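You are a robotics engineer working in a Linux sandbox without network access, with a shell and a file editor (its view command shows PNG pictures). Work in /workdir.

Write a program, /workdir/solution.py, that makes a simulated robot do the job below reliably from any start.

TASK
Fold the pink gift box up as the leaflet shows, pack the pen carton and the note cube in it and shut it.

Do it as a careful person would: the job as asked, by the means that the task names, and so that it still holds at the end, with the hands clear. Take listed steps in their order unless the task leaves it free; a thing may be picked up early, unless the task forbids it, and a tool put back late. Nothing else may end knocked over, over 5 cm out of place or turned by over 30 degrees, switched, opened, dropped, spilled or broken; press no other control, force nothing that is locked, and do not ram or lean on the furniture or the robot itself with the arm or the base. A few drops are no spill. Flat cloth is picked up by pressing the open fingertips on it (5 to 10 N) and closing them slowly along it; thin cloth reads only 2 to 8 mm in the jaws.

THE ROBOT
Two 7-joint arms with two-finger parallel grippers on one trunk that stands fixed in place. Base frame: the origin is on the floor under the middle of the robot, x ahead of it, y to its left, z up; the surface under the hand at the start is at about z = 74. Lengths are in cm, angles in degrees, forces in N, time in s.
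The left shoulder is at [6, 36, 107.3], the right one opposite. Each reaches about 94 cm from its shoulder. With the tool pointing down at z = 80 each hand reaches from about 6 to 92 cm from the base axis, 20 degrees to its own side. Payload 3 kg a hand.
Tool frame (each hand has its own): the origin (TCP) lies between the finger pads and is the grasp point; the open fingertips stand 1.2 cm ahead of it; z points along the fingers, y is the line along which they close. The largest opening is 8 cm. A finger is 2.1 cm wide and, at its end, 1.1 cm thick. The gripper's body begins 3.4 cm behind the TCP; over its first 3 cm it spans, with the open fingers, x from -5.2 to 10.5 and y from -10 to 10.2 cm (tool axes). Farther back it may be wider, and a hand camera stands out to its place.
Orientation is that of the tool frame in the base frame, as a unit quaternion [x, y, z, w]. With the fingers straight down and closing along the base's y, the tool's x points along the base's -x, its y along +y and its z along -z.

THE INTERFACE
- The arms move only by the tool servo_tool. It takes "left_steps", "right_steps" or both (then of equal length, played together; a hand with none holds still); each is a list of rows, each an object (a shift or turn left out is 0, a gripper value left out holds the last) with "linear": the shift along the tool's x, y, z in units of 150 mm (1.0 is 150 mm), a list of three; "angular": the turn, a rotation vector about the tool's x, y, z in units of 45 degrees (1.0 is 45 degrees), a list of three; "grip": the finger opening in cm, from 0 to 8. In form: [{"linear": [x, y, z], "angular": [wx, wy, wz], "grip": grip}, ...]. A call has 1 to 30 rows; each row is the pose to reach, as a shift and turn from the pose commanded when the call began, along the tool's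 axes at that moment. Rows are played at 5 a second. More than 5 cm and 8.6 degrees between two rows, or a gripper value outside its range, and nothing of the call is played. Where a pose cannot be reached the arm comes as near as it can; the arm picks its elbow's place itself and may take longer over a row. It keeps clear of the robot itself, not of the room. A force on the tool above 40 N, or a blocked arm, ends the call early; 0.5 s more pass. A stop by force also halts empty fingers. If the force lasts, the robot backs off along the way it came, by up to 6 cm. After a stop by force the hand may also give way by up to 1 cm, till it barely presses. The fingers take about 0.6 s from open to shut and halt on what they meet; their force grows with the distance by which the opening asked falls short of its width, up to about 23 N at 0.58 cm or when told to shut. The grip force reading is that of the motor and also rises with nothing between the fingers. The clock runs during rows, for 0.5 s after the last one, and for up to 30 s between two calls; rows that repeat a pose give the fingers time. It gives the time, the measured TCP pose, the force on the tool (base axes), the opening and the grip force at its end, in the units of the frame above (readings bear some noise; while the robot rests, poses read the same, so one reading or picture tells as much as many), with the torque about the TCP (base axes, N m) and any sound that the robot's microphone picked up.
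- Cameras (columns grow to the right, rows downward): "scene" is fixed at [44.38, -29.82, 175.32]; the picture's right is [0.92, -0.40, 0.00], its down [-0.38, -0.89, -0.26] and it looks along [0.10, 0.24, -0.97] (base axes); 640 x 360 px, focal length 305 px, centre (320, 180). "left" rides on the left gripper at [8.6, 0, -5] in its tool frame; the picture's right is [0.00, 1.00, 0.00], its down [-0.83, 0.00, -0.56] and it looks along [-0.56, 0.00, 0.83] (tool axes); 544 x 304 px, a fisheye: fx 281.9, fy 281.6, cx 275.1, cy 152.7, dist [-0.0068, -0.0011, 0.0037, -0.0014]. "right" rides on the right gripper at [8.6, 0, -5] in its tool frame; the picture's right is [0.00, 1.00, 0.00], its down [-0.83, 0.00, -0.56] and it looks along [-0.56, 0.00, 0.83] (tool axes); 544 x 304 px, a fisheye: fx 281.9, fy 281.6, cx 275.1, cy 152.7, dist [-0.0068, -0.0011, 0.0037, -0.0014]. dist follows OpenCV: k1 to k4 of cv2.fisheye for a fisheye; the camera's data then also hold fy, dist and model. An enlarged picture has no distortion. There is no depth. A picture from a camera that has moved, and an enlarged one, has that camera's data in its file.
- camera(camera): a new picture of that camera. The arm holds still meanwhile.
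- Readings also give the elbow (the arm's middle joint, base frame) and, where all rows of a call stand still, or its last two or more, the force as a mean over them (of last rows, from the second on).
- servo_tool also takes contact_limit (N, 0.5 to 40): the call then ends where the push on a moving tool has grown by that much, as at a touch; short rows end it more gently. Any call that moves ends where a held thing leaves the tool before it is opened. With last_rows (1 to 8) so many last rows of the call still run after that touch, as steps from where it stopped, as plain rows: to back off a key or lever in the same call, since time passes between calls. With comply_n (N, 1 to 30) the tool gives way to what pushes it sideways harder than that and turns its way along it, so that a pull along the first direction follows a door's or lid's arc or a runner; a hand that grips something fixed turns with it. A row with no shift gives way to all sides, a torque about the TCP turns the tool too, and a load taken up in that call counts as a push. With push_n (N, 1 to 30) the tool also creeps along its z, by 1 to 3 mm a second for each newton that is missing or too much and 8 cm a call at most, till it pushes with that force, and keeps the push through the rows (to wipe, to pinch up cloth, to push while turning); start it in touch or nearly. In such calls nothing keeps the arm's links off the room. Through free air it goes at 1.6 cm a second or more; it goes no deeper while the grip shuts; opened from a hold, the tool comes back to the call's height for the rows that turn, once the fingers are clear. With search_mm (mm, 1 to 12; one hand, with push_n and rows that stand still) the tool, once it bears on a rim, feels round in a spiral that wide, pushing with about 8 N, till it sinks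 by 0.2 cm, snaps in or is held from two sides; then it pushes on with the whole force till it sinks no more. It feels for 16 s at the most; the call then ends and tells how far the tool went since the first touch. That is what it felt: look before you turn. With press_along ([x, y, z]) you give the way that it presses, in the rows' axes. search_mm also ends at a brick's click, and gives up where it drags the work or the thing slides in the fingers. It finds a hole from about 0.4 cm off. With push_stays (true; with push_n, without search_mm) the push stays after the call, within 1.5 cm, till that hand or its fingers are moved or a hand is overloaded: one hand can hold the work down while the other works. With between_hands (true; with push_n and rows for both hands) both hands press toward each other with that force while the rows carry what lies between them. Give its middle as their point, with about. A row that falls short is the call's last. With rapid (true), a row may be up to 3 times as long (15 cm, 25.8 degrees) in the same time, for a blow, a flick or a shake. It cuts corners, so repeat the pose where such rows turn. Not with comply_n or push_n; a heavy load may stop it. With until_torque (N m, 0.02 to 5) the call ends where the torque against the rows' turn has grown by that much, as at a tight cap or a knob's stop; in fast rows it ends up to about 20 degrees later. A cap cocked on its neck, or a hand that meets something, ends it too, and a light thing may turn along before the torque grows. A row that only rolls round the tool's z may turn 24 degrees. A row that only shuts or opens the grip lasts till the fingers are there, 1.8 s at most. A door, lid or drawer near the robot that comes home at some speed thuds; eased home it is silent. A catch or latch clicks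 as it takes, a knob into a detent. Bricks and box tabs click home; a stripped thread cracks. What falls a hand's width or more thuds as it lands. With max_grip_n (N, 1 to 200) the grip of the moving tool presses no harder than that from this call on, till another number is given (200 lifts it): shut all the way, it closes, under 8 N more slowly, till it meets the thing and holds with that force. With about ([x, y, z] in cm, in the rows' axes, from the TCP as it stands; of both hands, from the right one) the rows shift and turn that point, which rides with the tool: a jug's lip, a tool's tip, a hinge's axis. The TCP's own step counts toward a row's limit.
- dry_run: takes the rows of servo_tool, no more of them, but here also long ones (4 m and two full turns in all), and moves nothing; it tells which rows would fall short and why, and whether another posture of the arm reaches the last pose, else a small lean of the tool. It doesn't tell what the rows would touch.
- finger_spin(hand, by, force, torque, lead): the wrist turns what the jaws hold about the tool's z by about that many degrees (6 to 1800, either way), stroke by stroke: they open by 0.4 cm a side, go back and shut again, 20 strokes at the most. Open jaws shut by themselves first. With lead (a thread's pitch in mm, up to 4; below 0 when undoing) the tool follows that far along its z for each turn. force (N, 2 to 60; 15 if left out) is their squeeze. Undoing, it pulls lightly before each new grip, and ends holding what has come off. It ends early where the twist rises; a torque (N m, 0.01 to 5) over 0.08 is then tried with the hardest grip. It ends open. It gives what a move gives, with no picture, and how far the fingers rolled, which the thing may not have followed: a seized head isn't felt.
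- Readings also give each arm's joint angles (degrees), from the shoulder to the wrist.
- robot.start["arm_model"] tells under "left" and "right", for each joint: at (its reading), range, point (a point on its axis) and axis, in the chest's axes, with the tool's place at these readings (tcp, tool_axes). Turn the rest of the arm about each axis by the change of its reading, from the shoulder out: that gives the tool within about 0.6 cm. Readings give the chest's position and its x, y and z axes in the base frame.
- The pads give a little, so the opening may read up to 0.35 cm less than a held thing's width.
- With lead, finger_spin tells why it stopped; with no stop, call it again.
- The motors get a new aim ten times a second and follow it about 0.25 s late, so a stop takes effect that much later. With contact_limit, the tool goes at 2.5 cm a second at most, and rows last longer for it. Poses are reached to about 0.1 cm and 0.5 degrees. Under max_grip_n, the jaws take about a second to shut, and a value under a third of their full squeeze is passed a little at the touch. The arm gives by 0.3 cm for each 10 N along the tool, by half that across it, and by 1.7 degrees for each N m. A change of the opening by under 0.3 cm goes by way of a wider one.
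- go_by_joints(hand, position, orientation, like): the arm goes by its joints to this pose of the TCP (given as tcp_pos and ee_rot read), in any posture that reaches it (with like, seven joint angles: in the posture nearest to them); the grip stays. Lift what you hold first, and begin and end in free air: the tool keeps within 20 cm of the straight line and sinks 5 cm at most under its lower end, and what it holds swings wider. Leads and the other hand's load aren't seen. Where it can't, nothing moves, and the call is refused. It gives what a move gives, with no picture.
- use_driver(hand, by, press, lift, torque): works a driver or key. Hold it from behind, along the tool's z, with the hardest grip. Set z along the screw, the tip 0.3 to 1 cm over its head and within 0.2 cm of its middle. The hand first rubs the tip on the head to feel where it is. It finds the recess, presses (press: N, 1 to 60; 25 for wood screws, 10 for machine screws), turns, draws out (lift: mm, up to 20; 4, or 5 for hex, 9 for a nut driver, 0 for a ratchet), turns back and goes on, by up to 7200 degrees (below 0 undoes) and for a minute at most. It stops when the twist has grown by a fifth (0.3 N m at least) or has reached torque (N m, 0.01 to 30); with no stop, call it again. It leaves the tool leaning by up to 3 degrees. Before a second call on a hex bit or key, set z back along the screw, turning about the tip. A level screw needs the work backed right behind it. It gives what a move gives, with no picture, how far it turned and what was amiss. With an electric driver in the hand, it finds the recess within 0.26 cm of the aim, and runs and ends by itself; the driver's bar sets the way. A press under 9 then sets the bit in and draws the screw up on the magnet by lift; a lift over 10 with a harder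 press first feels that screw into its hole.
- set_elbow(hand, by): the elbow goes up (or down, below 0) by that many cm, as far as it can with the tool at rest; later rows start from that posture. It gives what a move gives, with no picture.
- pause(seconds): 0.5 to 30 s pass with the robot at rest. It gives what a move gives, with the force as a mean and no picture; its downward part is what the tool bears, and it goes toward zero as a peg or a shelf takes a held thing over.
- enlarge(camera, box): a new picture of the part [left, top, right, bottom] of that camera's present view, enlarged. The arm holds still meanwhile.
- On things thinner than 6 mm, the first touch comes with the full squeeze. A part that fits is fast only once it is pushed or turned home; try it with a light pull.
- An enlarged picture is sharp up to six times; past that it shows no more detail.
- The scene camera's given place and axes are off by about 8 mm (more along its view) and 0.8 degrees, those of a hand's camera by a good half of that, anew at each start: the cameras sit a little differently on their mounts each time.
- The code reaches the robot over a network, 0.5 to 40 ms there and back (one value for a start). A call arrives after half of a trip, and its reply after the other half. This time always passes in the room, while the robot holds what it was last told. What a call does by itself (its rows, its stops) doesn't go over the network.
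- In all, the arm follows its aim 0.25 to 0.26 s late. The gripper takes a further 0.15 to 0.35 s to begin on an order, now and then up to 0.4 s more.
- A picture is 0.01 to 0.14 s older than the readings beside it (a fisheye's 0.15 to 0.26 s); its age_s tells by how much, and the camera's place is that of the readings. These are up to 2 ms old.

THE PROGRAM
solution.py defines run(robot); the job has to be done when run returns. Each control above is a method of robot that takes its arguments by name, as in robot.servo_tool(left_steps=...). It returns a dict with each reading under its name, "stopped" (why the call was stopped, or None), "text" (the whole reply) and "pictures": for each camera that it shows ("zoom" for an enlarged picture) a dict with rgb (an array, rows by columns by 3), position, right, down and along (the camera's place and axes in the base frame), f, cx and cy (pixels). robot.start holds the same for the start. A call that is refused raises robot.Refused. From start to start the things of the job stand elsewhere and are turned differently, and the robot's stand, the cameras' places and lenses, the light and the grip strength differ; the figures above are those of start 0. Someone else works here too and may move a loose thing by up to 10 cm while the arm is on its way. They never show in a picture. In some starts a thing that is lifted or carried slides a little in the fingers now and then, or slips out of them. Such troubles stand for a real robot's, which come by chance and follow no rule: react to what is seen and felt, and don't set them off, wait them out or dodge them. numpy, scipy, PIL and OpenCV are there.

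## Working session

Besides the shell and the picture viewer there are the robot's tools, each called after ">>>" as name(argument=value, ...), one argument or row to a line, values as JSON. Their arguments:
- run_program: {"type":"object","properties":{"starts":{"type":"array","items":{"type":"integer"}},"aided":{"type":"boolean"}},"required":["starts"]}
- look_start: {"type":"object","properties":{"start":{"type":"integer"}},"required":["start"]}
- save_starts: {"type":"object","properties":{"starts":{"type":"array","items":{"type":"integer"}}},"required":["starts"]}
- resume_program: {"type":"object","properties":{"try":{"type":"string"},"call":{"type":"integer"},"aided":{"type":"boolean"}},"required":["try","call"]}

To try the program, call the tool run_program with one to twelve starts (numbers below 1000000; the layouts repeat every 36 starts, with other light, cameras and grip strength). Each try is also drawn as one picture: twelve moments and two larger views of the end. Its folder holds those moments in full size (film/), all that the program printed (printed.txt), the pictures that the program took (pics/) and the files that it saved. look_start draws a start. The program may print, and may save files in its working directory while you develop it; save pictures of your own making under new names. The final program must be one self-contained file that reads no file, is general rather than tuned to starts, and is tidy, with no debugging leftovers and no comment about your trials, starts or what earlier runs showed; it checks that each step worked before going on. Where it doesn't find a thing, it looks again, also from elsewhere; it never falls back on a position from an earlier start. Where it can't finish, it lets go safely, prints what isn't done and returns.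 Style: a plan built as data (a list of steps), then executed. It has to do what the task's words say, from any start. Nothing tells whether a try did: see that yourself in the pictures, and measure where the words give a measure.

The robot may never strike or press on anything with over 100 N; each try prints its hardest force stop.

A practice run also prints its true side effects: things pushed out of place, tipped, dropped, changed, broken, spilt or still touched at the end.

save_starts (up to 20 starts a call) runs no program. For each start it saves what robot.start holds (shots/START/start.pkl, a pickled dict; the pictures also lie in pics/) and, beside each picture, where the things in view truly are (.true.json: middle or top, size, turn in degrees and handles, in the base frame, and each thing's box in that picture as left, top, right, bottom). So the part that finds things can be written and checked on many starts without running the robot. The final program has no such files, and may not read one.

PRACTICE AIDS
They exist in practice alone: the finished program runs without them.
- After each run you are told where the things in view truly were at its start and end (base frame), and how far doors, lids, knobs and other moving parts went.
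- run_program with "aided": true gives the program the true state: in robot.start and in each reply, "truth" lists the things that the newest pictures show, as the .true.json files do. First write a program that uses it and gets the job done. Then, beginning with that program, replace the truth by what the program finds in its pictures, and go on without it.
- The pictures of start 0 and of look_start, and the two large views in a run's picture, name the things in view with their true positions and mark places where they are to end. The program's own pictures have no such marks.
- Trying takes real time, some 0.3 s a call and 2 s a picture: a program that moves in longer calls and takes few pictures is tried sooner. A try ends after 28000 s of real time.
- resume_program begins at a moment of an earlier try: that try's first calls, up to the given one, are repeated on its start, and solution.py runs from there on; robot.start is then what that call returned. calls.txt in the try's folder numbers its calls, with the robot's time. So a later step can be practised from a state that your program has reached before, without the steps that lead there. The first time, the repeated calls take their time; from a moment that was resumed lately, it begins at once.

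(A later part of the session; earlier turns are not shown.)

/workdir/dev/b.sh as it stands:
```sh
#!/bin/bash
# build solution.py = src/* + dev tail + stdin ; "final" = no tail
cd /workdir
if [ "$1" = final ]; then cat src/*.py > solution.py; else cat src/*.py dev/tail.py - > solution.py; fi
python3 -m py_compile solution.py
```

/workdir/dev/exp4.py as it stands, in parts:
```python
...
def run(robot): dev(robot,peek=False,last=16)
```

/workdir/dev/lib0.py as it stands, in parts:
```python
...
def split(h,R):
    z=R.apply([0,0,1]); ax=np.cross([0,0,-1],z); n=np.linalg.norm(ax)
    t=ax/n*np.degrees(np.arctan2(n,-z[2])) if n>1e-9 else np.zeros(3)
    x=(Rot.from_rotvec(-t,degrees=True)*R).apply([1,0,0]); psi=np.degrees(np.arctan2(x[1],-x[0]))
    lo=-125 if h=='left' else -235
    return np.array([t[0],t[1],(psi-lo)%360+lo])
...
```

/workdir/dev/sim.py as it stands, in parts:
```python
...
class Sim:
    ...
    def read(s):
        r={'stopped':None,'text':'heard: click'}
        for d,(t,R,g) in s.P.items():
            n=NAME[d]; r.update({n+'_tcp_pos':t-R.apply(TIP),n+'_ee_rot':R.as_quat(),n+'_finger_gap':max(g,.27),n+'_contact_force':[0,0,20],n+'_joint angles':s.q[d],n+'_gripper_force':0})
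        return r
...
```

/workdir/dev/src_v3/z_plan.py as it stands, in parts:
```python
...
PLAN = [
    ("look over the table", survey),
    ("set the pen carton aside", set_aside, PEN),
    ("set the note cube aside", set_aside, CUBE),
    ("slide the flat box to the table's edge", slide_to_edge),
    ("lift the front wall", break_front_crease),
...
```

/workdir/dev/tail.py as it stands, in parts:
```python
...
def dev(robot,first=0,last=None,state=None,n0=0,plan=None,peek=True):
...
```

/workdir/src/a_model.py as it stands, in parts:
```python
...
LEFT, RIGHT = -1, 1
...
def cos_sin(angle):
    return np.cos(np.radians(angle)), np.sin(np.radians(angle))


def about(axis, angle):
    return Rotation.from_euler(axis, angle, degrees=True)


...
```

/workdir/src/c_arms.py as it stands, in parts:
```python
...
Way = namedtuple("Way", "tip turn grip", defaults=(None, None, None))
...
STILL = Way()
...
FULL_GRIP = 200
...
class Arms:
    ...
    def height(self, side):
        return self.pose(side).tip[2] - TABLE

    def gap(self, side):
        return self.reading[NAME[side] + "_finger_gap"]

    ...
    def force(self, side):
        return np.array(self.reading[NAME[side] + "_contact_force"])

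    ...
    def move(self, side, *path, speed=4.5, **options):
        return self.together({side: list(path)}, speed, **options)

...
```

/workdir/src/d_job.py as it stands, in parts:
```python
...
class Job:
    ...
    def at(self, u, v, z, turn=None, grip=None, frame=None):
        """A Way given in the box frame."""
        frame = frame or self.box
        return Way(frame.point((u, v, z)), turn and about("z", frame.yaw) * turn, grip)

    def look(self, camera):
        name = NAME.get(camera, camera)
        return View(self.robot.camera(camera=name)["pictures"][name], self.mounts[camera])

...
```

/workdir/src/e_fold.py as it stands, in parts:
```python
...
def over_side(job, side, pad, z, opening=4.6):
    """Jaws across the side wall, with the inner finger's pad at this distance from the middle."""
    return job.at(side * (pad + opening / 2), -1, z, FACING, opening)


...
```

```bash
cd /workdir; cat > dev/lk.py <<'P'
import sys,glob,base64,zlib,subprocess
# usage: lk.py <try> <step> < body of exp(job, side, P)
t,k=sys.argv[1],int(sys.argv[2])
f=sorted(glob.glob(f'/workdir/runs/{t}/state_{k}_*.pkl'))[0]; n=int(f.split('_')[-1][:-4])
S=base64.b64encode(zlib.compress(open(f,'rb').read())).decode()
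head='''
def P(job,tag=''):
    T=SPY.T; g=lambda n:T[n]['now'] if n in T else float('nan'); a=job.arms
    o,r,i=g('left outer wall'),g('left wall top'),g('left inner wall')
    cs=[cos_sin(x) for x in (o,o+r,o+r+i)]; L=(5.5,.67,5.6)
    u=9.83+sum(l*c[0] for l,c in zip(L,cs)); z=.15+sum(l*c[1] for l,c in zip(L,cs))
    print(f"{tag:10s} low {o} lwt {r} liw {i} sum {o+r+i:.1f} tab u {u:.2f} z {z:.2f} | fe {g('left front ear')} be {g('left back ear')} fw {g('front wall')} bw {g('back wall')} | z {a.height(LEFT):.2f} F {about('z',90).apply(a.force(LEFT)).round()} g {a.gap(LEFT)} gf {a.reading['left_gripper_force']} clicks {a.clicks}",file=open('p.txt','a'))
def prelude(job,side=-1):
    arms=job.arms; job.look(LEFT); P(job,'start')
    down = [over_side(job, side, *spot) for spot in ((6.4, 5.6), (6.3, 4.8), (6.3, 4), (6.4, 2.6))]
    arms.move(side, *down, speed=0.4, contact_limit=15); P(job,'down')
    arms.move(side, *(over_side(job, side, 10.5 - opening, 2.6, opening) for opening in (4, 3.5, 3, 3, 3))); P(job,'g3')
'''
subprocess.run(['/workdir/dev/b.sh'],input=head+sys.stdin.read()+f"\ndef run(robot): dev(robot,0,None,'{S}',{n},plan=[('exp',exp)],peek=False)\n",text=True); print('resume',t,'call',n)
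P
python3 dev/lk.py 102_start23 14 <<'P'
def exp(job):
    arms,side=job.arms,LEFT; prelude(job)
    for k in range(2):
        arms.move(side, over_side(job, side, 7.4, 1.5, 3), speed=0.4); P(job,'low')
        arms.move(side, *[job.at(side * 9.3, -1, 1.5, grip=0)] * 10, max_grip_n=FULL_GRIP); P(job,'pinch')
        arms.move(side, *[Way(grip=0)] * 5, max_grip_n=5); P(job,'ease')
        if arms.clicks: return
        for h in (1.2,.95):
            arms.move(side, *[Way(grip=0)] * 3, job.at(side * 9.4, -1, h), STILL, speed=0.15, max_grip_n=5); P(job,f'press{h}')
            if arms.clicks: return
        for g in (1.3,1.6,2,3):
            arms.move(side, *[job.at(side * 9.4, -1, .8, grip=g)] * 5, max_grip_n=FULL_GRIP); P(job,f'open{g}')
            if arms.clicks: return
P
```

```text
resume 102_start23 call 135
```

>>> resume_program(
  try="102_start23",
  call=135,
  aided=true,
)

```text
start 23: the program ran to its end; ended at 340 s after 21 calls; force stops 1, the hardest at 40 N; side effects: none; picture: runs/103_start23/film.png
truly, at the start (base frame, cm): pink gift box middle [50.6, -5.6, 74.1], turned -134.0 degrees; pen carton middle [64.1, 22.5, 74.8], turned -65.0 degrees; pink gift box inside top [50.9, -5.8, 74.3], turned -134.0 degrees; note cube middle [48.8, -41.4, 75.2], turned -161.0 degrees; pink gift box right back ear middle [48.2, -20.2, 74.1], turned to 0.0 degrees (shut 90.0, open 0.0); pink gift box left front ear middle [52.9, 9.1, 74.1], turned to -0.0 degrees (shut 90.0, open 0.0); pink gift box right inner wall middle [37.5, -18.9, 74.1], turned to 0.0 degrees (shut 90.0, open 0.0); pink gift box right lid wing middle [55.5, -25.3, 74.1], turned to 0.0 degrees (shut 90.0, open 0.0); pink gift box right wall top middle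 [39.6, -16.8, 74.1], turned to 0.0 degrees (shut 90.0, open 0.0); pink gift box right outer wall middle [41.8, -14.6, 74.1], turned to -0.0 degrees (shut 90.0, open 0.0); pink gift box left wall top middle [61.5, 5.7, 74.1], turned to 0.0 degrees (shut 90.0, open 0.0); pink gift box left outer wall middle [59.4, 3.5, 74.1], turned to -0.0 degrees (shut 90.0, open 0.0); pink gift box left inner wall middle [63.7, 7.8, 74.1], turned to 0.0 degrees (shut 90.0, open 0.0); pink gift box front wall middle [44.4, 0.5, 74.1], turned to 0.0 degrees (shut 90.0, open 0.0); pink gift box back wall middle [56.8, -11.6, 74.1], turned to -0.0 degrees (shut 90.0, open 0.0); pink gift box lid middle [62.9, -17.5, 74.1], turned to -0.0 degrees (shut 90.0, open 0.0)
truly, at the end (base frame, cm): pink gift box middle [45.9, -9.1, 74.2], turned -91.0 degrees; pen carton middle [73.9, 26.1, 74.8], turned -90.0 degrees; pink gift box inside top [46.3, -9.1, 74.3], turned -91.0 degrees; pink gift box left back ear middle [54.6, 2.8, 74.2], turned to 0.1 degrees (shut 90.0, open 0.0); pink gift box left inner wall middle [46.2, 9.6, 74.2], turned to 0.1 degrees (shut 90.0, open 0.0); pink gift box left wall top middle [46.1, 6.5, 74.2], turned to -0.1 degrees (shut 90.0, open 0.0); pink gift box left outer wall middle [46.1, 3.5, 74.2], turned to 0.4 degrees (shut 90.0, open 0.0); pink gift box left lid wing middle [63.3, 1.3, 74.2], turned to 0.0 degrees (shut 90.0, open 0.0); pink gift box left front ear middle [37.6, 3.1, 74.5], turned to 0.0 degrees (shut 90.0, open 0.0); pink gift box back wall middle [54.5, -9.3, 74.1], turned to 0.0 degrees (shut 90.0, open 0.0); pink gift box lid middle [63.0, -9.4, 74.2], turned to 0.0 degrees (shut 90.0, open 0.0); pink gift box tuck flap middle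 [71.1, -9.6, 74.2], turned to -0.0 degrees (shut 90.0, open 0.0); pink gift box front wall middle [37.3, -9.0, 74.5], turned to 8.1 degrees (shut 90.0, open 0.0); pink gift box right lid wing middle [63.0, -20.2, 74.2], turned to 0.1 degrees (shut 90.0, open 0.0); pink gift box right back ear middle [54.2, -21.4, 74.2], turned to 0.0 degrees (shut 90.0, open 0.0); pink gift box right outer wall middle [45.6, -21.7, 74.2], turned to 0.0 degrees (shut 90.0, open 0.0)
truly, parts that move: pink gift box right back ear turns from 90 (shut) to 0 (open) degrees: 0 at the start, 0 to 0.2 on the way, 0 at the end; pink gift box left front ear turns from 90 (shut) to 0 (open) degrees: -0 at the start, -0 to -0 on the way, 0 at the end; pink gift box right inner wall turns from 90 (shut) to 0 (open) degrees: 0 at the start, 0 to 0 on the way, -0 at the end; pink gift box right lid wing turns from 90 (shut) to 0 (open) degrees: 0 at the start, 0 to 0.1 on the way, 0.1 at the end; pink gift box right wall top turns from 90 (shut) to 0 (open) degrees: 0 at the start, 0 to 0 on the way, 0 at the end; pink gift box right outer wall turns from 90 (shut) to 0 (open) degrees: -0 at the start, -0 to 0.4 on the way, 0 at the end; pink gift box left wall top turns from 90 (shut) to 0 (open) degrees: 0 at the start, -0.1 to 0 on the way, -0.1 at the end; pink gift box left outer wall turns from 90 (shut) to 0 (open) degrees: -0 at the start, -0 to 0.4 on the way, 0.4 at the end
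```

```bash
cd /workdir; cat > dev/exp5.py <<'P'
def P(job,tag=''):
    T=SPY.T; g=lambda n:T[n]['now'] if n in T else float('nan'); a=job.arms
    o,r,i=g('left outer wall'),g('left wall top'),g('left inner wall')
    cs=[cos_sin(x) for x in (o,o+r,o+r+i)]; L=(5.5,.67,5.6)
    u=9.83+sum(l*c[0] for l,c in zip(L,cs)); z=.15+sum(l*c[1] for l,c in zip(L,cs))
    print(f"{tag:10s} low {o} lwt {r} liw {i} tab u {u:.2f} z {z:.2f} | fw {g('front wall')} bw {g('back wall')} l {g('lid')} | z {a.height(LEFT):.2f} F {about('z',90).apply(a.force(LEFT)).round()} g {a.gap(LEFT)} clicks {a.clicks}",file=open('p.txt','a'))
def exp(job,side=LEFT):
    arms=job.arms; job.look('scene'); job.look(LEFT); P(job,'start')
    down = [over_side(job, side, *spot) for spot in ((6.4, 5.6), (6.3, 4.8), (6.3, 4), (6.4, 2.6))]
    arms.move(side, *down, speed=0.4, contact_limit=15); P(job,'down')
    arms.move(side, *(over_side(job, side, 10.5 - opening, 2.6, opening) for opening in (4, 3.5, 3, 3, 3)))
    for k in range(3):
        arms.move(side, over_side(job, side, 7.4, 1.5, 3), speed=0.4); P(job,'low')
        arms.move(side, *[job.at(side * 9.3, -1, 1.5, grip=0)] * 10, max_grip_n=FULL_GRIP); P(job,'pinch')
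        for h in (1.2,.95):
            arms.move(side, *[Way(grip=0)] * 3, job.at(side * 9.4, -1, h), STILL, speed=0.15, max_grip_n=5); P(job,f'press{h}')
            if arms.clicks: return
        if arms.gap(side)<1.2:
            for v in (7.3,8.0):
                arms.move(-side, job.at(-side*6.5,v,20), STILL, STILL, speed=0.3); P(job,f'ease{v}')
                arms.move(side, *[Way(grip=0)] * 3, job.at(side * 9.4, -1, .95), STILL, speed=0.15, max_grip_n=5); P(job,f'press')
                if arms.clicks: return
            for g in (1.3,1.6,2):
                arms.move(side, *[job.at(side * 9.4, -1, .8, grip=g)] * 5, max_grip_n=FULL_GRIP); P(job,f'open{g}')
                if arms.clicks: return
        arms.move(side, *[Way(grip=3)] * 5, max_grip_n=FULL_GRIP); P(job,'open3')
        if arms.clicks: return
def run(robot): dev(robot,peek=False,plan=PLAN[:14]+[('exp',exp)])
P
dev/b.sh < dev/exp5.py
```

```text
(no output)
```

>>> run_program(
  starts=[23,86,93,78,59,50,94],
  aided=true,
)

```text
start 23: the program ran to its end; ended at 344 s after 155 calls; force stops 1, the hardest at 40 N; side effects: desk set flap is still touched; desk set left side is still touched; desk set left roll is still touched; desk set left inner is still touched; picture: runs/104_start23/film.png
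truly, at the start (base frame, cm): pink gift box middle [50.6, -5.6, 74.1], turned -134.0 degrees; pen carton middle [64.1, 22.5, 74.8], turned -65.0 degrees; pink gift box inside top [50.9, -5.8, 74.3], turned -134.0 degrees; note cube middle [48.8, -41.4, 75.2], turned -161.0 degrees; pink gift box right back ear middle [48.2, -20.2, 74.1], turned to 0.0 degrees (shut 90.0, open 0.0); pink gift box left front ear middle [52.9, 9.1, 74.1], turned to -0.0 degrees (shut 90.0, open 0.0); pink gift box right inner wall middle [37.5, -18.9, 74.1], turned to 0.0 degrees (shut 90.0, open 0.0); pink gift box right lid wing middle [55.5, -25.3, 74.1], turned to 0.0 degrees (shut 90.0, open 0.0); pink gift box right wall top middle [39.6, -16.8, 74.1], turned to 0.0 degrees (shut 90.0, open 0.0); pink gift box right outer wall middle [41.8, -14.6, 74.1], turned to -0.0 degrees (shut 90.0, open 0.0); pink gift box left wall top middle [61.5, 5.7, 74.1], turned to 0.0 degrees (shut 90.0, open 0.0); pink gift box left outer wall middle [59.4, 3.5, 74.1], turned to -0.0 degrees (shut 90.0, open 0.0); pink gift box left inner wall middle [63.7, 7.8, 74.1], turned to 0.0 degrees (shut 90.0, open 0.0); pink gift box front wall middle [44.4, 0.5, 74.1], turned to 0.0 degrees (shut 90.0, open 0.0); pink gift box back wall middle [56.8, -11.6, 74.1], turned to -0.0 degrees (shut 90.0, open 0.0); pink gift box lid middle [62.9, -17.5, 74.1], turned to -0.0 degrees (shut 90.0, open 0.0)
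truly, at the end (base frame, cm): pink gift box middle [55.0, -0.1, 74.1], turned -90.0 degrees; pen carton middle [73.9, 26.0, 74.8], turned -89.0 degrees; pink gift box inside top [55.4, -0.1, 74.3], turned -90.0 degrees; pink gift box left outer wall middle [55.0, 9.8, 76.9], turned to 89.7 degrees (shut 90.0, open 0.0); pink gift box left inner wall middle [55.0, 9.1, 77.1], turned to 100.2 degrees (shut 90.0, open 0.0); pink gift box left front ear middle [51.5, 9.5, 77.0], turned to 89.5 degrees (shut 90.0, open 0.0); pink gift box left wall top middle [55.0, 9.4, 79.7], turned to 80.2 degrees (shut 90.0, open 0.0); pink gift box tuck flap middle [60.6, -0.1, 93.5], turned to 1.5 degrees (shut 90.0, open 0.0); pink gift box right lid wing middle [60.8, -10.8, 85.5], turned to 0.0 degrees (shut 90.0, open 0.0); pink gift box front wall middle [48.9, -0.1, 76.9], turned to 85.7 degrees (shut 90.0, open 0.0); pink gift box left lid wing middle [60.9, 10.6, 85.5], turned to -1.0 degrees (shut 90.0, open 0.0); pink gift box lid middle [60.8, -0.1, 85.4], turned to 2.4 degrees (shut 90.0, open 0.0); pink gift box back wall middle [60.9, -0.1, 76.9], turned to 88.9 degrees (shut 90.0, open 0.0); pink gift box right back ear middle [61.0, -12.2, 76.8], turned to -1.0 degrees (shut 90.0, open 0.0); pink gift box right front ear middle [48.8, -12.1, 76.8], turned to -0.8 degrees (shut 90.0, open 0.0); pink gift box right outer wall middle [55.0, -12.7, 74.2], turned to 0.3 degrees (shut 90.0, open 0.0)
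truly, parts that move: pink gift box right back ear turns from 90 (shut) to 0 (open) degrees: 0 at the start, -4.3 to 0.1 on the way, -1 at the end; pink gift box left front ear turns from 90 (shut) to 0 (open) degrees: -0 at the start, -8.9 to 112.5 on the way, 89.5 at the end; pink gift box right inner wall turns from 90 (shut) to 0 (open) degrees: 0 at the start, 0 to 0.3 on the way, 0.1 at the end; pink gift box right lid wing turns from 90 (shut) to 0 (open) degrees: 0 at the start, 0 to 0 on the way, 0 at the end; pink gift box right wall top turns from 90 (shut) to 0 (open) degrees: 0 at the start, -0.2 to 0 on the way, -0.2 at the end; pink gift box right outer wall turns from 90 (shut) to 0 (open) degrees: -0 at the start, -0 to 0.5 on the way, 0.3 at the end; pink gift box left wall top turns from 90 (shut) to 0 (open) degrees: 0 at the start, -0.1 to 98.2 on the way, 80.2 at the end; pink gift box left outer wall turns from 90 (shut) to 0 (open) degrees: -0 at the start, -0 to 90 on the way, 89.7 at the end

start 86: the program ran to its end; ended at 339 s after 151 calls; force stops 0; side effects: desk set flap is still touched; desk set left side is still touched; desk set left inner is still touched; picture: runs/104_start86/film.png
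truly, at the start (base frame, cm): pink gift box middle [47.5, 0.1, 74.1], turned -84.0 degrees; pen carton middle [59.0, 25.3, 74.8], turned 1.0 degrees; pink gift box inside top [47.9, 0.1, 74.3], turned -84.0 degrees; note cube middle [49.9, -31.0, 75.2], turned 36.0 degrees; pink gift box left back ear middle [54.8, 12.9, 74.1], turned to 0.0 degrees (shut 90.0, open 0.0); pink gift box left lid wing middle [63.7, 12.4, 74.1], turned to 0.0 degrees (shut 90.0, open 0.0); pink gift box left inner wall middle [45.7, 18.7, 74.1], turned to 0.0 degrees (shut 90.0, open 0.0); pink gift box left wall top middle [46.0, 15.7, 74.1], turned to 0.0 degrees (shut 90.0, open 0.0); pink gift box left outer wall middle [46.3, 12.6, 74.1], turned to -0.0 degrees (shut 90.0, open 0.0); pink gift box lid middle [64.6, 1.7, 74.1], turned to -0.0 degrees (shut 90.0, open 0.0); pink gift box back wall middle [56.2, 0.9, 74.1], turned to -0.0 degrees (shut 90.0, open 0.0); pink gift box right inner wall middle [49.4, -18.6, 74.1], turned to 0.0 degrees (shut 90.0, open 0.0); pink gift box tuck flap middle [72.7, 2.5, 74.1], turned to -0.0 degrees (shut 90.0, open 0.0); pink gift box right back ear middle [57.2, -11.1, 74.1], turned to 0.0 degrees (shut 90.0, open 0.0); pink gift box left front ear middle [37.9, 11.3, 74.1], turned to -0.0 degrees (shut 90.0, open 0.0); pink gift box right wall top middle [49.1, -15.6, 74.1], turned to 0.0 degrees (shut 90.0, open 0.0)
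truly, at the end (base frame, cm): pink gift box middle [50.7, -0.2, 74.1], turned -90.0 degrees; pen carton middle [65.2, 33.3, 74.8], turned -91.0 degrees; pink gift box inside top [51.1, -0.2, 74.3], turned -90.0 degrees; pink gift box left outer wall middle [50.7, 9.6, 76.9], turned to 89.7 degrees (shut 90.0, open 0.0); pink gift box left inner wall middle [50.7, 9.0, 77.1], turned to 100.0 degrees (shut 90.0, open 0.0); pink gift box left front ear middle [47.2, 9.3, 77.0], turned to 89.5 degrees (shut 90.0, open 0.0); pink gift box left wall top middle [50.7, 9.3, 79.7], turned to 80.4 degrees (shut 90.0, open 0.0); pink gift box tuck flap middle [55.8, -0.2, 93.5], turned to -0.3 degrees (shut 90.0, open 0.0); pink gift box right lid wing middle [56.4, -10.9, 85.5], turned to 0.1 degrees (shut 90.0, open 0.0); pink gift box front wall middle [44.6, -0.3, 76.9], turned to 85.7 degrees (shut 90.0, open 0.0); pink gift box left lid wing middle [56.3, 10.5, 85.5], turned to 0.9 degrees (shut 90.0, open 0.0); pink gift box back wall middle [56.7, -0.2, 76.9], turned to 88.7 degrees (shut 90.0, open 0.0); pink gift box lid middle [56.4, -0.2, 85.4], turned to 5.5 degrees (shut 90.0, open 0.0); pink gift box right back ear middle [56.8, -12.3, 76.8], turned to -1.1 degrees (shut 90.0, open 0.0); pink gift box right front ear middle [44.7, -12.4, 76.8], turned to -0.9 degrees (shut 90.0, open 0.0); pink gift box right outer wall middle [50.8, -12.8, 74.2], turned to 0.3 degrees (shut 90.0, open 0.0)
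truly, parts that move: pink gift box left back ear turns from 90 (shut) to 0 (open) degrees: 0 at the start, -1.2 to 108.1 on the way, 89.5 at the end; pink gift box left lid wing turns from 90 (shut) to 0 (open) degrees: 0 at the start, 0 to 1.2 on the way, 0.9 at the end; pink gift box left inner wall turns from 90 (shut) to 0 (open) degrees: 0 at the start, 0 to 109.9 on the way, 100 at the end; pink gift box left wall top turns from 90 (shut) to 0 (open) degrees: 0 at the start, 0 to 98.6 on the way, 80.4 at the end; pink gift box left outer wall turns from 90 (shut) to 0 (open) degrees: -0 at the start, -0 to 90.2 on the way, 89.7 at the end; pink gift box lid turns from 90 (shut) to 0 (open) degrees: -0 at the start, -0.2 to 15.6 on the way, 5.5 at the end; pink gift box back wall turns from 90 (shut) to 0 (open) degrees: -0 at the start, -0 to 137.1 on the way, 88.7 at the end; pink gift box right inner wall turns from 90 (shut) to 0 (open) degrees: 0 at the start, 0 to 0.4 on the way, 0.3 at the end

start 93: the program ran to its end; ended at 332 s after 160 calls; force stops 0; side effects: desk set flap is still touched; desk set left side is still touched; desk set left inner is still touched; picture: runs/104_start93/film.png
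truly, at the start (base frame, cm): pink gift box middle [50.6, 3.6, 74.1], turned -69.0 degrees; pen carton middle [63.2, 35.2, 74.8], turned 165.0 degrees; pink gift box inside top [51.0, 3.7, 74.3], turned -69.0 degrees; note cube middle [47.2, -28.3, 75.2], turned 113.0 degrees; pink gift box right front ear middle [46.9, -10.7, 74.1], turned to -0.0 degrees (shut 90.0, open 0.0); pink gift box right wall top middle [56.1, -11.1, 74.1], turned to 0.0 degrees (shut 90.0, open 0.0); pink gift box right inner wall middle [57.2, -13.9, 74.1], turned to 0.0 degrees (shut 90.0, open 0.0); pink gift box right outer wall middle [55.1, -8.2, 74.1], turned to -0.0 degrees (shut 90.0, open 0.0); pink gift box right back ear middle [62.8, -4.7, 74.1], turned to 0.0 degrees (shut 90.0, open 0.0); pink gift box front wall middle [42.5, 0.5, 74.1], turned to 0.0 degrees (shut 90.0, open 0.0); pink gift box back wall middle [58.7, 6.6, 74.1], turned to -0.0 degrees (shut 90.0, open 0.0); pink gift box left lid wing middle [63.0, 19.7, 74.1], turned to 0.0 degrees (shut 90.0, open 0.0); pink gift box left back ear middle [54.3, 17.9, 74.1], turned to 0.0 degrees (shut 90.0, open 0.0); pink gift box right lid wing middle [70.6, -0.3, 74.1], turned to 0.0 degrees (shut 90.0, open 0.0); pink gift box left inner wall middle [44.0, 21.1, 74.1], turned to 0.0 degrees (shut 90.0, open 0.0); pink gift box left wall top middle [45.1, 18.3, 74.1], turned to 0.0 degrees (shut 90.0, open 0.0)
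truly, at the end (base frame, cm): pink gift box middle [54.7, 0.0, 74.1], turned -90.0 degrees; pen carton middle [63.0, 38.4, 74.8], turned -180.0 degrees; pink gift box inside top [55.1, 0.0, 74.3], turned -90.0 degrees; pink gift box left outer wall middle [54.8, 9.8, 76.9], turned to 89.7 degrees (shut 90.0, open 0.0); pink gift box left inner wall middle [54.8, 9.2, 77.1], turned to 99.9 degrees (shut 90.0, open 0.0); pink gift box left front ear middle [51.3, 9.5, 77.0], turned to 89.5 degrees (shut 90.0, open 0.0); pink gift box left wall top middle [54.8, 9.5, 79.7], turned to 80.5 degrees (shut 90.0, open 0.0); pink gift box tuck flap middle [59.6, 0.0, 93.5], turned to 1.3 degrees (shut 90.0, open 0.0); pink gift box right lid wing middle [60.1, -10.8, 85.5], turned to 0.1 degrees (shut 90.0, open 0.0); pink gift box front wall middle [48.6, 0.0, 76.9], turned to 85.9 degrees (shut 90.0, open 0.0); pink gift box left lid wing middle [60.2, 10.7, 85.5], turned to -0.2 degrees (shut 90.0, open 0.0); pink gift box back wall middle [60.6, -0.1, 76.9], turned to 91.4 degrees (shut 90.0, open 0.0); pink gift box lid middle [60.1, -0.1, 85.4], turned to 2.2 degrees (shut 90.0, open 0.0); pink gift box right back ear middle [60.6, -12.1, 76.8], turned to -1.1 degrees (shut 90.0, open 0.0); pink gift box right front ear middle [48.6, -12.1, 76.8], turned to -0.9 degrees (shut 90.0, open 0.0); pink gift box right outer wall middle [54.7, -12.6, 74.2], turned to 0.4 degrees (shut 90.0, open 0.0)
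truly, parts that move: pink gift box right front ear turns from 90 (shut) to 0 (open) degrees: -0 at the start, -8.2 to -0 on the way, -0.9 at the end; pink gift box right wall top turns from 90 (shut) to 0 (open) degrees: 0 at the start, -0.3 to 0 on the way, -0.3 at the end; pink gift box right inner wall turns from 90 (shut) to 0 (open) degrees: 0 at the start, 0 to 0.3 on the way, 0.2 at the end; pink gift box right outer wall turns from 90 (shut) to 0 (open) degrees: -0 at the start, -0 to 0.5 on the way, 0.4 at the end; pink gift box right back ear turns from 90 (shut) to 0 (open) degrees: 0 at the start, -5.1 to 0.1 on the way, -1.1 at the end; pink gift box front wall turns from 90 (shut) to 0 (open) degrees: 0 at the start, 0 to 140.1 on the way, 85.9 at the end; pink gift box back wall turns from 90 (shut) to 0 (open) degrees: -0 at the start, -0 to 137.9 on the way, 91.4 at the end; pink gift box left lid wing turns from 90 (shut) to 0 (open) degrees: 0 at the start, -0.2 to 1.1 on the way, -0.2 at the end

start 78: the program ran to its end; ended at 348 s after 163 calls; force stops 0; side effects: desk set flap is still touched; desk set left side is still touched; desk set left inner is still touched; picture: runs/104_start78/film.png
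truly, at the start (base frame, cm): pink gift box middle [59.6, 8.4, 74.1], turned -146.0 degrees; pen carton middle [57.2, 38.4, 74.8], turned -153.0 degrees; pink gift box inside top [59.8, 8.1, 74.3], turned -146.0 degrees; note cube middle [48.2, -17.0, 75.2], turned -139.0 degrees; pink gift box right lid wing middle [60.4, -11.9, 74.1], turned to 0.0 degrees (shut 90.0, open 0.0); pink gift box tuck flap middle [73.8, -12.5, 74.1], turned to -0.0 degrees (shut 90.0, open 0.0); pink gift box lid middle [69.2, -5.8, 74.1], turned to -0.0 degrees (shut 90.0, open 0.0); pink gift box right back ear middle [54.4, -5.4, 74.1], turned to 0.0 degrees (shut 90.0, open 0.0); pink gift box back wall middle [64.4, 1.3, 74.1], turned to -0.0 degrees (shut 90.0, open 0.0); pink gift box left lid wing middle [78.1, 0.1, 74.1], turned to 0.0 degrees (shut 90.0, open 0.0); pink gift box front wall middle [54.7, 15.6, 74.1], turned to 0.0 degrees (shut 90.0, open 0.0); header sign middle [58.5, -47.5, 78.8], turned 0.0 degrees; pink gift box left front ear middle [64.8, 22.3, 74.1], turned to -0.0 degrees (shut 90.0, open 0.0); pink gift box right outer wall middle [49.1, 1.3, 74.1], turned to -0.0 degrees (shut 90.0, open 0.0); pink gift box right wall top middle [46.6, -0.4, 74.1], turned to 0.0 degrees (shut 90.0, open 0.0); pink gift box right inner wall middle [44.1, -2.1, 74.1], turned to 0.0 degrees (shut 90.0, open 0.0)
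truly, at the end (base frame, cm): pink gift box middle [55.2, 4.4, 74.2], turned -90.0 degrees; pen carton middle [56.5, 42.9, 74.8], turned -180.0 degrees; pink gift box inside top [55.6, 4.4, 74.3], turned -90.0 degrees; pink gift box left outer wall middle [55.1, 14.3, 76.9], turned to 89.7 degrees (shut 90.0, open 0.0); pink gift box left inner wall middle [55.1, 13.6, 77.1], turned to 99.8 degrees (shut 90.0, open 0.0); pink gift box left front ear middle [51.6, 13.9, 76.9], turned to 89.5 degrees (shut 90.0, open 0.0); pink gift box left wall top middle [55.1, 13.9, 79.7], turned to 80.5 degrees (shut 90.0, open 0.0); pink gift box tuck flap middle [60.0, 4.4, 93.5], turned to 1.4 degrees (shut 90.0, open 0.0); pink gift box right lid wing middle [60.7, -6.3, 85.5], turned to 0.2 degrees (shut 90.0, open 0.0); pink gift box left lid wing middle [60.6, 15.1, 85.5], turned to 0.7 degrees (shut 90.0, open 0.0); pink gift box front wall middle [49.1, 4.4, 76.9], turned to 86.2 degrees (shut 90.0, open 0.0); pink gift box back wall middle [61.1, 4.4, 76.9], turned to 89.9 degrees (shut 90.0, open 0.0); pink gift box lid middle [60.6, 4.4, 85.4], turned to 4.4 degrees (shut 90.0, open 0.0); pink gift box right back ear middle [61.2, -7.7, 76.8], turned to -1.0 degrees (shut 90.0, open 0.0); pink gift box right front ear middle [49.1, -7.7, 76.8], turned to -0.9 degrees (shut 90.0, open 0.0); pink gift box right outer wall middle [55.2, -8.2, 74.2], turned to 0.5 degrees (shut 90.0, open 0.0)
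truly, parts that move: pink gift box right lid wing turns from 90 (shut) to 0 (open) degrees: 0 at the start, 0 to 0.2 on the way, 0.2 at the end; pink gift box tuck flap turns from 90 (shut) to 0 (open) degrees: -0 at the start, -0 to 2.3 on the way, 1.4 at the end; pink gift box lid turns from 90 (shut) to 0 (open) degrees: -0 at the start, -0.2 to 15.3 on the way, 4.4 at the end; pink gift box right back ear turns from 90 (shut) to 0 (open) degrees: 0 at the start, -3.7 to 0.3 on the way, -1 at the end; pink gift box back wall turns from 90 (shut) to 0 (open) degrees: -0 at the start, -0 to 137 on the way, 89.9 at the end; pink gift box left lid wing turns from 90 (shut) to 0 (open) degrees: 0 at the start, 0 to 0.9 on the way, 0.7 at the end; pink gift box front wall turns from 90 (shut) to 0 (open) degrees: 0 at the start, 0 to 141.3 on the way, 86.2 at the end; pink gift box left front ear turns from 90 (shut) to 0 (open) degrees: -0 at the start, -10.7 to 116.6 on the way, 89.5 at the end

start 59: the program ran to its end; ended at 316 s after 141 calls; force stops 0; side effects: desk set flap is still touched; desk set left side is still touched; desk set left inner is still touched; picture: runs/104_start59/film.png
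truly, at the start (base frame, cm): pink gift box middle [50.6, -5.6, 74.1], turned -134.0 degrees; pen carton middle [64.1, 22.5, 74.8], turned -65.0 degrees; pink gift box inside top [50.9, -5.8, 74.3], turned -134.0 degrees; note cube middle [48.8, -41.4, 75.2], turned -161.0 degrees; pink gift box right lid wing middle [55.5, -25.3, 74.1], turned to 0.0 degrees (shut 90.0, open 0.0); pink gift box left inner wall middle [63.7, 7.8, 74.1], turned to 0.0 degrees (shut 90.0, open 0.0); pink gift box left wall top middle [61.5, 5.7, 74.1], turned to 0.0 degrees (shut 90.0, open 0.0); pink gift box left front ear middle [52.9, 9.1, 74.1], turned to -0.0 degrees (shut 90.0, open 0.0); pink gift box left outer wall middle [59.4, 3.5, 74.1], turned to -0.0 degrees (shut 90.0, open 0.0); pink gift box right back ear middle [48.2, -20.2, 74.1], turned to 0.0 degrees (shut 90.0, open 0.0); pink gift box tuck flap middle [68.7, -23.2, 74.1], turned to -0.0 degrees (shut 90.0, open 0.0); pink gift box lid middle [62.9, -17.5, 74.1], turned to -0.0 degrees (shut 90.0, open 0.0); pink gift box left back ear middle [65.1, -2.9, 74.1], turned to 0.0 degrees (shut 90.0, open 0.0); header sign middle [53.5, -62.5, 78.8], turned 0.0 degrees; pink gift box back wall middle [56.8, -11.6, 74.1], turned to -0.0 degrees (shut 90.0, open 0.0); pink gift box right inner wall middle [37.5, -18.9, 74.1], turned to 0.0 degrees (shut 90.0, open 0.0)
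truly, at the end (base frame, cm): pink gift box middle [53.8, 0.1, 74.1], turned -89.0 degrees; pen carton middle [72.6, 25.9, 74.8], turned -90.0 degrees; pink gift box inside top [54.2, 0.1, 74.3], turned -89.0 degrees; note cube middle [48.8, -41.4, 75.2], turned -161.0 degrees; pink gift box left outer wall middle [53.6, 9.9, 76.9], turned to 89.7 degrees (shut 90.0, open 0.0); pink gift box left inner wall middle [53.6, 9.2, 77.1], turned to 100.3 degrees (shut 90.0, open 0.0); pink gift box left front ear middle [50.1, 9.5, 77.0], turned to 89.5 degrees (shut 90.0, open 0.0); pink gift box left wall top middle [53.6, 9.6, 79.7], turned to 80.1 degrees (shut 90.0, open 0.0); pink gift box tuck flap middle [58.1, 0.1, 93.4], turned to 1.4 degrees (shut 90.0, open 0.0); pink gift box right lid wing middle [59.2, -10.6, 85.5], turned to 0.1 degrees (shut 90.0, open 0.0); pink gift box front wall middle [47.7, -0.1, 76.9], turned to 85.3 degrees (shut 90.0, open 0.0); pink gift box left lid wing middle [58.7, 10.9, 85.5], turned to 0.7 degrees (shut 90.0, open 0.0); pink gift box lid middle [59.0, 0.2, 85.4], turned to 5.3 degrees (shut 90.0, open 0.0); pink gift box back wall middle [59.6, 0.2, 76.9], turned to 90.8 degrees (shut 90.0, open 0.0); pink gift box right back ear middle [59.9, -11.9, 76.8], turned to -1.0 degrees (shut 90.0, open 0.0); pink gift box right front ear middle [47.9, -12.2, 76.8], turned to -0.9 degrees (shut 90.0, open 0.0)
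truly, parts that move: pink gift box right lid wing turns from 90 (shut) to 0 (open) degrees: 0 at the start, 0 to 0.1 on the way, 0.1 at the end; pink gift box left inner wall turns from 90 (shut) to 0 (open) degrees: 0 at the start, 0 to 109.6 on the way, 100.3 at the end; pink gift box left wall top turns from 90 (shut) to 0 (open) degrees: 0 at the start, -0.1 to 98.2 on the way, 80.1 at the end; pink gift box left front ear turns from 90 (shut) to 0 (open) degrees: -0 at the start, -5.4 to 120.9 on the way, 89.5 at the end; pink gift box left outer wall turns from 90 (shut) to 0 (open) degrees: -0 at the start, -0 to 90.2 on the way, 89.7 at the end; pink gift box right back ear turns from 90 (shut) to 0 (open) degrees: 0 at the start, -4.1 to 0.1 on the way, -1 at the end; pink gift box tuck flap turns from 90 (shut) to 0 (open) degrees: -0 at the start, -0 to 2.5 on the way, 1.4 at the end; pink gift box lid turns from 90 (shut) to 0 (open) degrees: -0 at the start, -0.2 to 16.1 on the way, 5.3 at the end

start 50: the program ran to its end; ended at 326 s after 146 calls; force stops 0; side effects: desk set flap is still touched; desk set left side is still touched; desk set left inner is still touched; picture: runs/104_start50/film.png
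truly, at the start (base frame, cm): pink gift box middle [47.5, 0.1, 74.1], turned -84.0 degrees; pen carton middle [59.0, 25.3, 74.8], turned 1.0 degrees; pink gift box inside top [47.9, 0.1, 74.3], turned -84.0 degrees; note cube middle [49.9, -31.0, 75.2], turned 36.0 degrees; pink gift box left back ear middle [54.8, 12.9, 74.1], turned to 0.0 degrees (shut 90.0, open 0.0); pink gift box left inner wall middle [45.7, 18.7, 74.1], turned to 0.0 degrees (shut 90.0, open 0.0); pink gift box left wall top middle [46.0, 15.7, 74.1], turned to 0.0 degrees (shut 90.0, open 0.0); pink gift box left outer wall middle [46.3, 12.6, 74.1], turned to -0.0 degrees (shut 90.0, open 0.0); pink gift box left lid wing middle [63.7, 12.4, 74.1], turned to 0.0 degrees (shut 90.0, open 0.0); pink gift box right inner wall middle [49.4, -18.6, 74.1], turned to 0.0 degrees (shut 90.0, open 0.0); pink gift box right wall top middle [49.1, -15.5, 74.1], turned to 0.0 degrees (shut 90.0, open 0.0); pink gift box right back ear middle [57.2, -11.1, 74.1], turned to 0.0 degrees (shut 90.0, open 0.0); pink gift box right outer wall middle [48.8, -12.5, 74.1], turned to -0.0 degrees (shut 90.0, open 0.0); pink gift box left front ear middle [37.9, 11.3, 74.1], turned to -0.0 degrees (shut 90.0, open 0.0); pink gift box back wall middle [56.2, 0.9, 74.1], turned to -0.0 degrees (shut 90.0, open 0.0); pink gift box right lid wing middle [65.8, -8.9, 74.1], turned to 0.0 degrees (shut 90.0, open 0.0)
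truly, at the end (base frame, cm): pink gift box middle [50.6, -0.2, 74.1], turned -90.0 degrees; pen carton middle [65.6, 33.7, 74.8], turned -90.0 degrees; pink gift box inside top [51.0, -0.2, 74.3], turned -90.0 degrees; note cube middle [48.4, -38.9, 75.2], turned 0.0 degrees; pink gift box left outer wall middle [50.6, 9.6, 76.9], turned to 89.7 degrees (shut 90.0, open 0.0); pink gift box left inner wall middle [50.6, 9.0, 77.1], turned to 100.0 degrees (shut 90.0, open 0.0); pink gift box left front ear middle [47.1, 9.3, 77.0], turned to 89.5 degrees (shut 90.0, open 0.0); pink gift box left wall top middle [50.6, 9.3, 79.7], turned to 80.4 degrees (shut 90.0, open 0.0); pink gift box tuck flap middle [55.4, -0.2, 93.5], turned to 1.4 degrees (shut 90.0, open 0.0); pink gift box right lid wing middle [56.1, -10.9, 85.5], turned to 0.1 degrees (shut 90.0, open 0.0); pink gift box front wall middle [44.5, -0.2, 76.9], turned to 85.8 degrees (shut 90.0, open 0.0); pink gift box left lid wing middle [56.0, 10.5, 85.5], turned to 0.7 degrees (shut 90.0, open 0.0); pink gift box back wall middle [56.5, -0.2, 76.9], turned to 90.1 degrees (shut 90.0, open 0.0); pink gift box lid middle [56.1, -0.2, 85.4], turned to 4.3 degrees (shut 90.0, open 0.0); pink gift box right back ear middle [56.6, -12.3, 76.8], turned to -1.1 degrees (shut 90.0, open 0.0); pink gift box right front ear middle [44.5, -12.3, 76.8], turned to -1.0 degrees (shut 90.0, open 0.0)
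truly, parts that move: pink gift box left back ear turns from 90 (shut) to 0 (open) degrees: 0 at the start, -1.2 to 106.5 on the way, 89.5 at the end; pink gift box left inner wall turns from 90 (shut) to 0 (open) degrees: 0 at the start, 0 to 109.5 on the way, 100 at the end; pink gift box left wall top turns from 90 (shut) to 0 (open) degrees: 0 at the start, 0 to 98.7 on the way, 80.4 at the end; pink gift box left outer wall turns from 90 (shut) to 0 (open) degrees: -0 at the start, -0 to 90.5 on the way, 89.7 at the end; pink gift box left lid wing turns from 90 (shut) to 0 (open) degrees: 0 at the start, 0 to 1.4 on the way, 0.7 at the end; pink gift box right inner wall turns from 90 (shut) to 0 (open) degrees: 0 at the start, 0 to 0.4 on the way, 0.3 at the end; pink gift box right wall top turns from 90 (shut) to 0 (open) degrees: 0 at the start, -0.3 to 0 on the way, -0.3 at the end; pink gift box right back ear turns from 90 (shut) to 0 (open) degrees: 0 at the start, -4.3 to 0 on the way, -1.1 at the end

start 94: the program ran to its end; ended at 376 s after 174 calls; force stops 0; side effects: desk set flap is still touched; desk set left side is still touched; desk set left inner is still touched; picture: runs/104_start94/film.png
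truly, at the start (base frame, cm): pink gift box middle [59.1, -1.5, 74.1], turned -154.0 degrees; pen carton middle [45.5, 24.5, 74.8], turned 151.0 degrees; pink gift box inside top [59.3, -1.8, 74.3], turned -154.0 degrees; note cube middle [41.2, -33.7, 75.2], turned -138.0 degrees; pink gift box front wall middle [55.3, 6.3, 74.1], turned to 0.0 degrees (shut 90.0, open 0.0); pink gift box left front ear middle [66.2, 11.5, 74.1], turned to -0.0 degrees (shut 90.0, open 0.0); pink gift box right front ear middle [44.5, 0.9, 74.1], turned to -0.0 degrees (shut 90.0, open 0.0); pink gift box left outer wall middle [70.4, 4.1, 74.1], turned to -0.0 degrees (shut 90.0, open 0.0); pink gift box right lid wing middle [57.1, -21.7, 74.1], turned to 0.0 degrees (shut 90.0, open 0.0); pink gift box left wall top middle [73.2, 5.4, 74.1], turned to 0.0 degrees (shut 90.0, open 0.0); pink gift box left inner wall middle [75.9, 6.8, 74.1], turned to 0.0 degrees (shut 90.0, open 0.0); pink gift box tuck flap middle [70.2, -24.2, 74.1], turned to -0.0 degrees (shut 90.0, open 0.0); pink gift box right back ear middle [52.0, -14.4, 74.1], turned to 0.0 degrees (shut 90.0, open 0.0); pink gift box right outer wall middle [47.8, -7.0, 74.1], turned to -0.0 degrees (shut 90.0, open 0.0); pink gift box lid middle [66.6, -16.9, 74.1], turned to -0.0 degrees (shut 90.0, open 0.0); pink gift box right wall top middle [45.0, -8.4, 74.1], turned to 0.0 degrees (shut 90.0, open 0.0)
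truly, at the end (base frame, cm): pink gift box middle [53.9, -1.1, 74.1], turned -90.0 degrees; pen carton middle [72.8, 27.8, 74.8], turned 90.0 degrees; pink gift box inside top [54.3, -1.1, 74.3], turned -90.0 degrees; pink gift box left outer wall middle [53.9, 8.7, 76.9], turned to 89.7 degrees (shut 90.0, open 0.0); pink gift box left inner wall middle [53.9, 8.1, 77.1], turned to 100.1 degrees (shut 90.0, open 0.0); pink gift box left front ear middle [50.3, 8.4, 77.0], turned to 89.5 degrees (shut 90.0, open 0.0); pink gift box left wall top middle [53.9, 8.4, 79.7], turned to 80.3 degrees (shut 90.0, open 0.0); pink gift box tuck flap middle [58.6, -1.1, 93.5], turned to 1.3 degrees (shut 90.0, open 0.0); pink gift box right lid wing middle [59.3, -11.8, 85.5], turned to 0.1 degrees (shut 90.0, open 0.0); pink gift box front wall middle [47.7, -1.1, 76.9], turned to 84.0 degrees (shut 90.0, open 0.0); pink gift box left lid wing middle [59.3, 9.6, 85.5], turned to 0.8 degrees (shut 90.0, open 0.0); pink gift box lid middle [59.3, -1.1, 85.4], turned to 4.7 degrees (shut 90.0, open 0.0); pink gift box back wall middle [59.8, -1.1, 76.9], turned to 90.2 degrees (shut 90.0, open 0.0); pink gift box right back ear middle [59.9, -13.2, 76.8], turned to -1.0 degrees (shut 90.0, open 0.0); pink gift box right front ear middle [47.7, -13.2, 76.8], turned to -1.2 degrees (shut 90.0, open 0.0); pink gift box right outer wall middle [53.9, -13.7, 74.2], turned to 0.4 degrees (shut 90.0, open 0.0)
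truly, parts that move: pink gift box front wall turns from 90 (shut) to 0 (open) degrees: 0 at the start, -0.1 to 135.9 on the way, 84 at the end; pink gift box left front ear turns from 90 (shut) to 0 (open) degrees: -0 at the start, -2 to 119.5 on the way, 89.5 at the end; pink gift box right front ear turns from 90 (shut) to 0 (open) degrees: -0 at the start, -2 to -0 on the way, -1.2 at the end; pink gift box left outer wall turns from 90 (shut) to 0 (open) degrees: -0 at the start, -0 to 90.2 on the way, 89.7 at the end; pink gift box right lid wing turns from 90 (shut) to 0 (open) degrees: 0 at the start, 0 to 0.1 on the way, 0.1 at the end; pink gift box left wall top turns from 90 (shut) to 0 (open) degrees: 0 at the start, 0 to 96.8 on the way, 80.3 at the end; pink gift box left inner wall turns from 90 (shut) to 0 (open) degrees: 0 at the start, 0 to 109 on the way, 100.1 at the end; pink gift box tuck flap turns from 90 (shut) to 0 (open) degrees: -0 at the start, -0 to 2.7 on the way, 1.3 at the end
```

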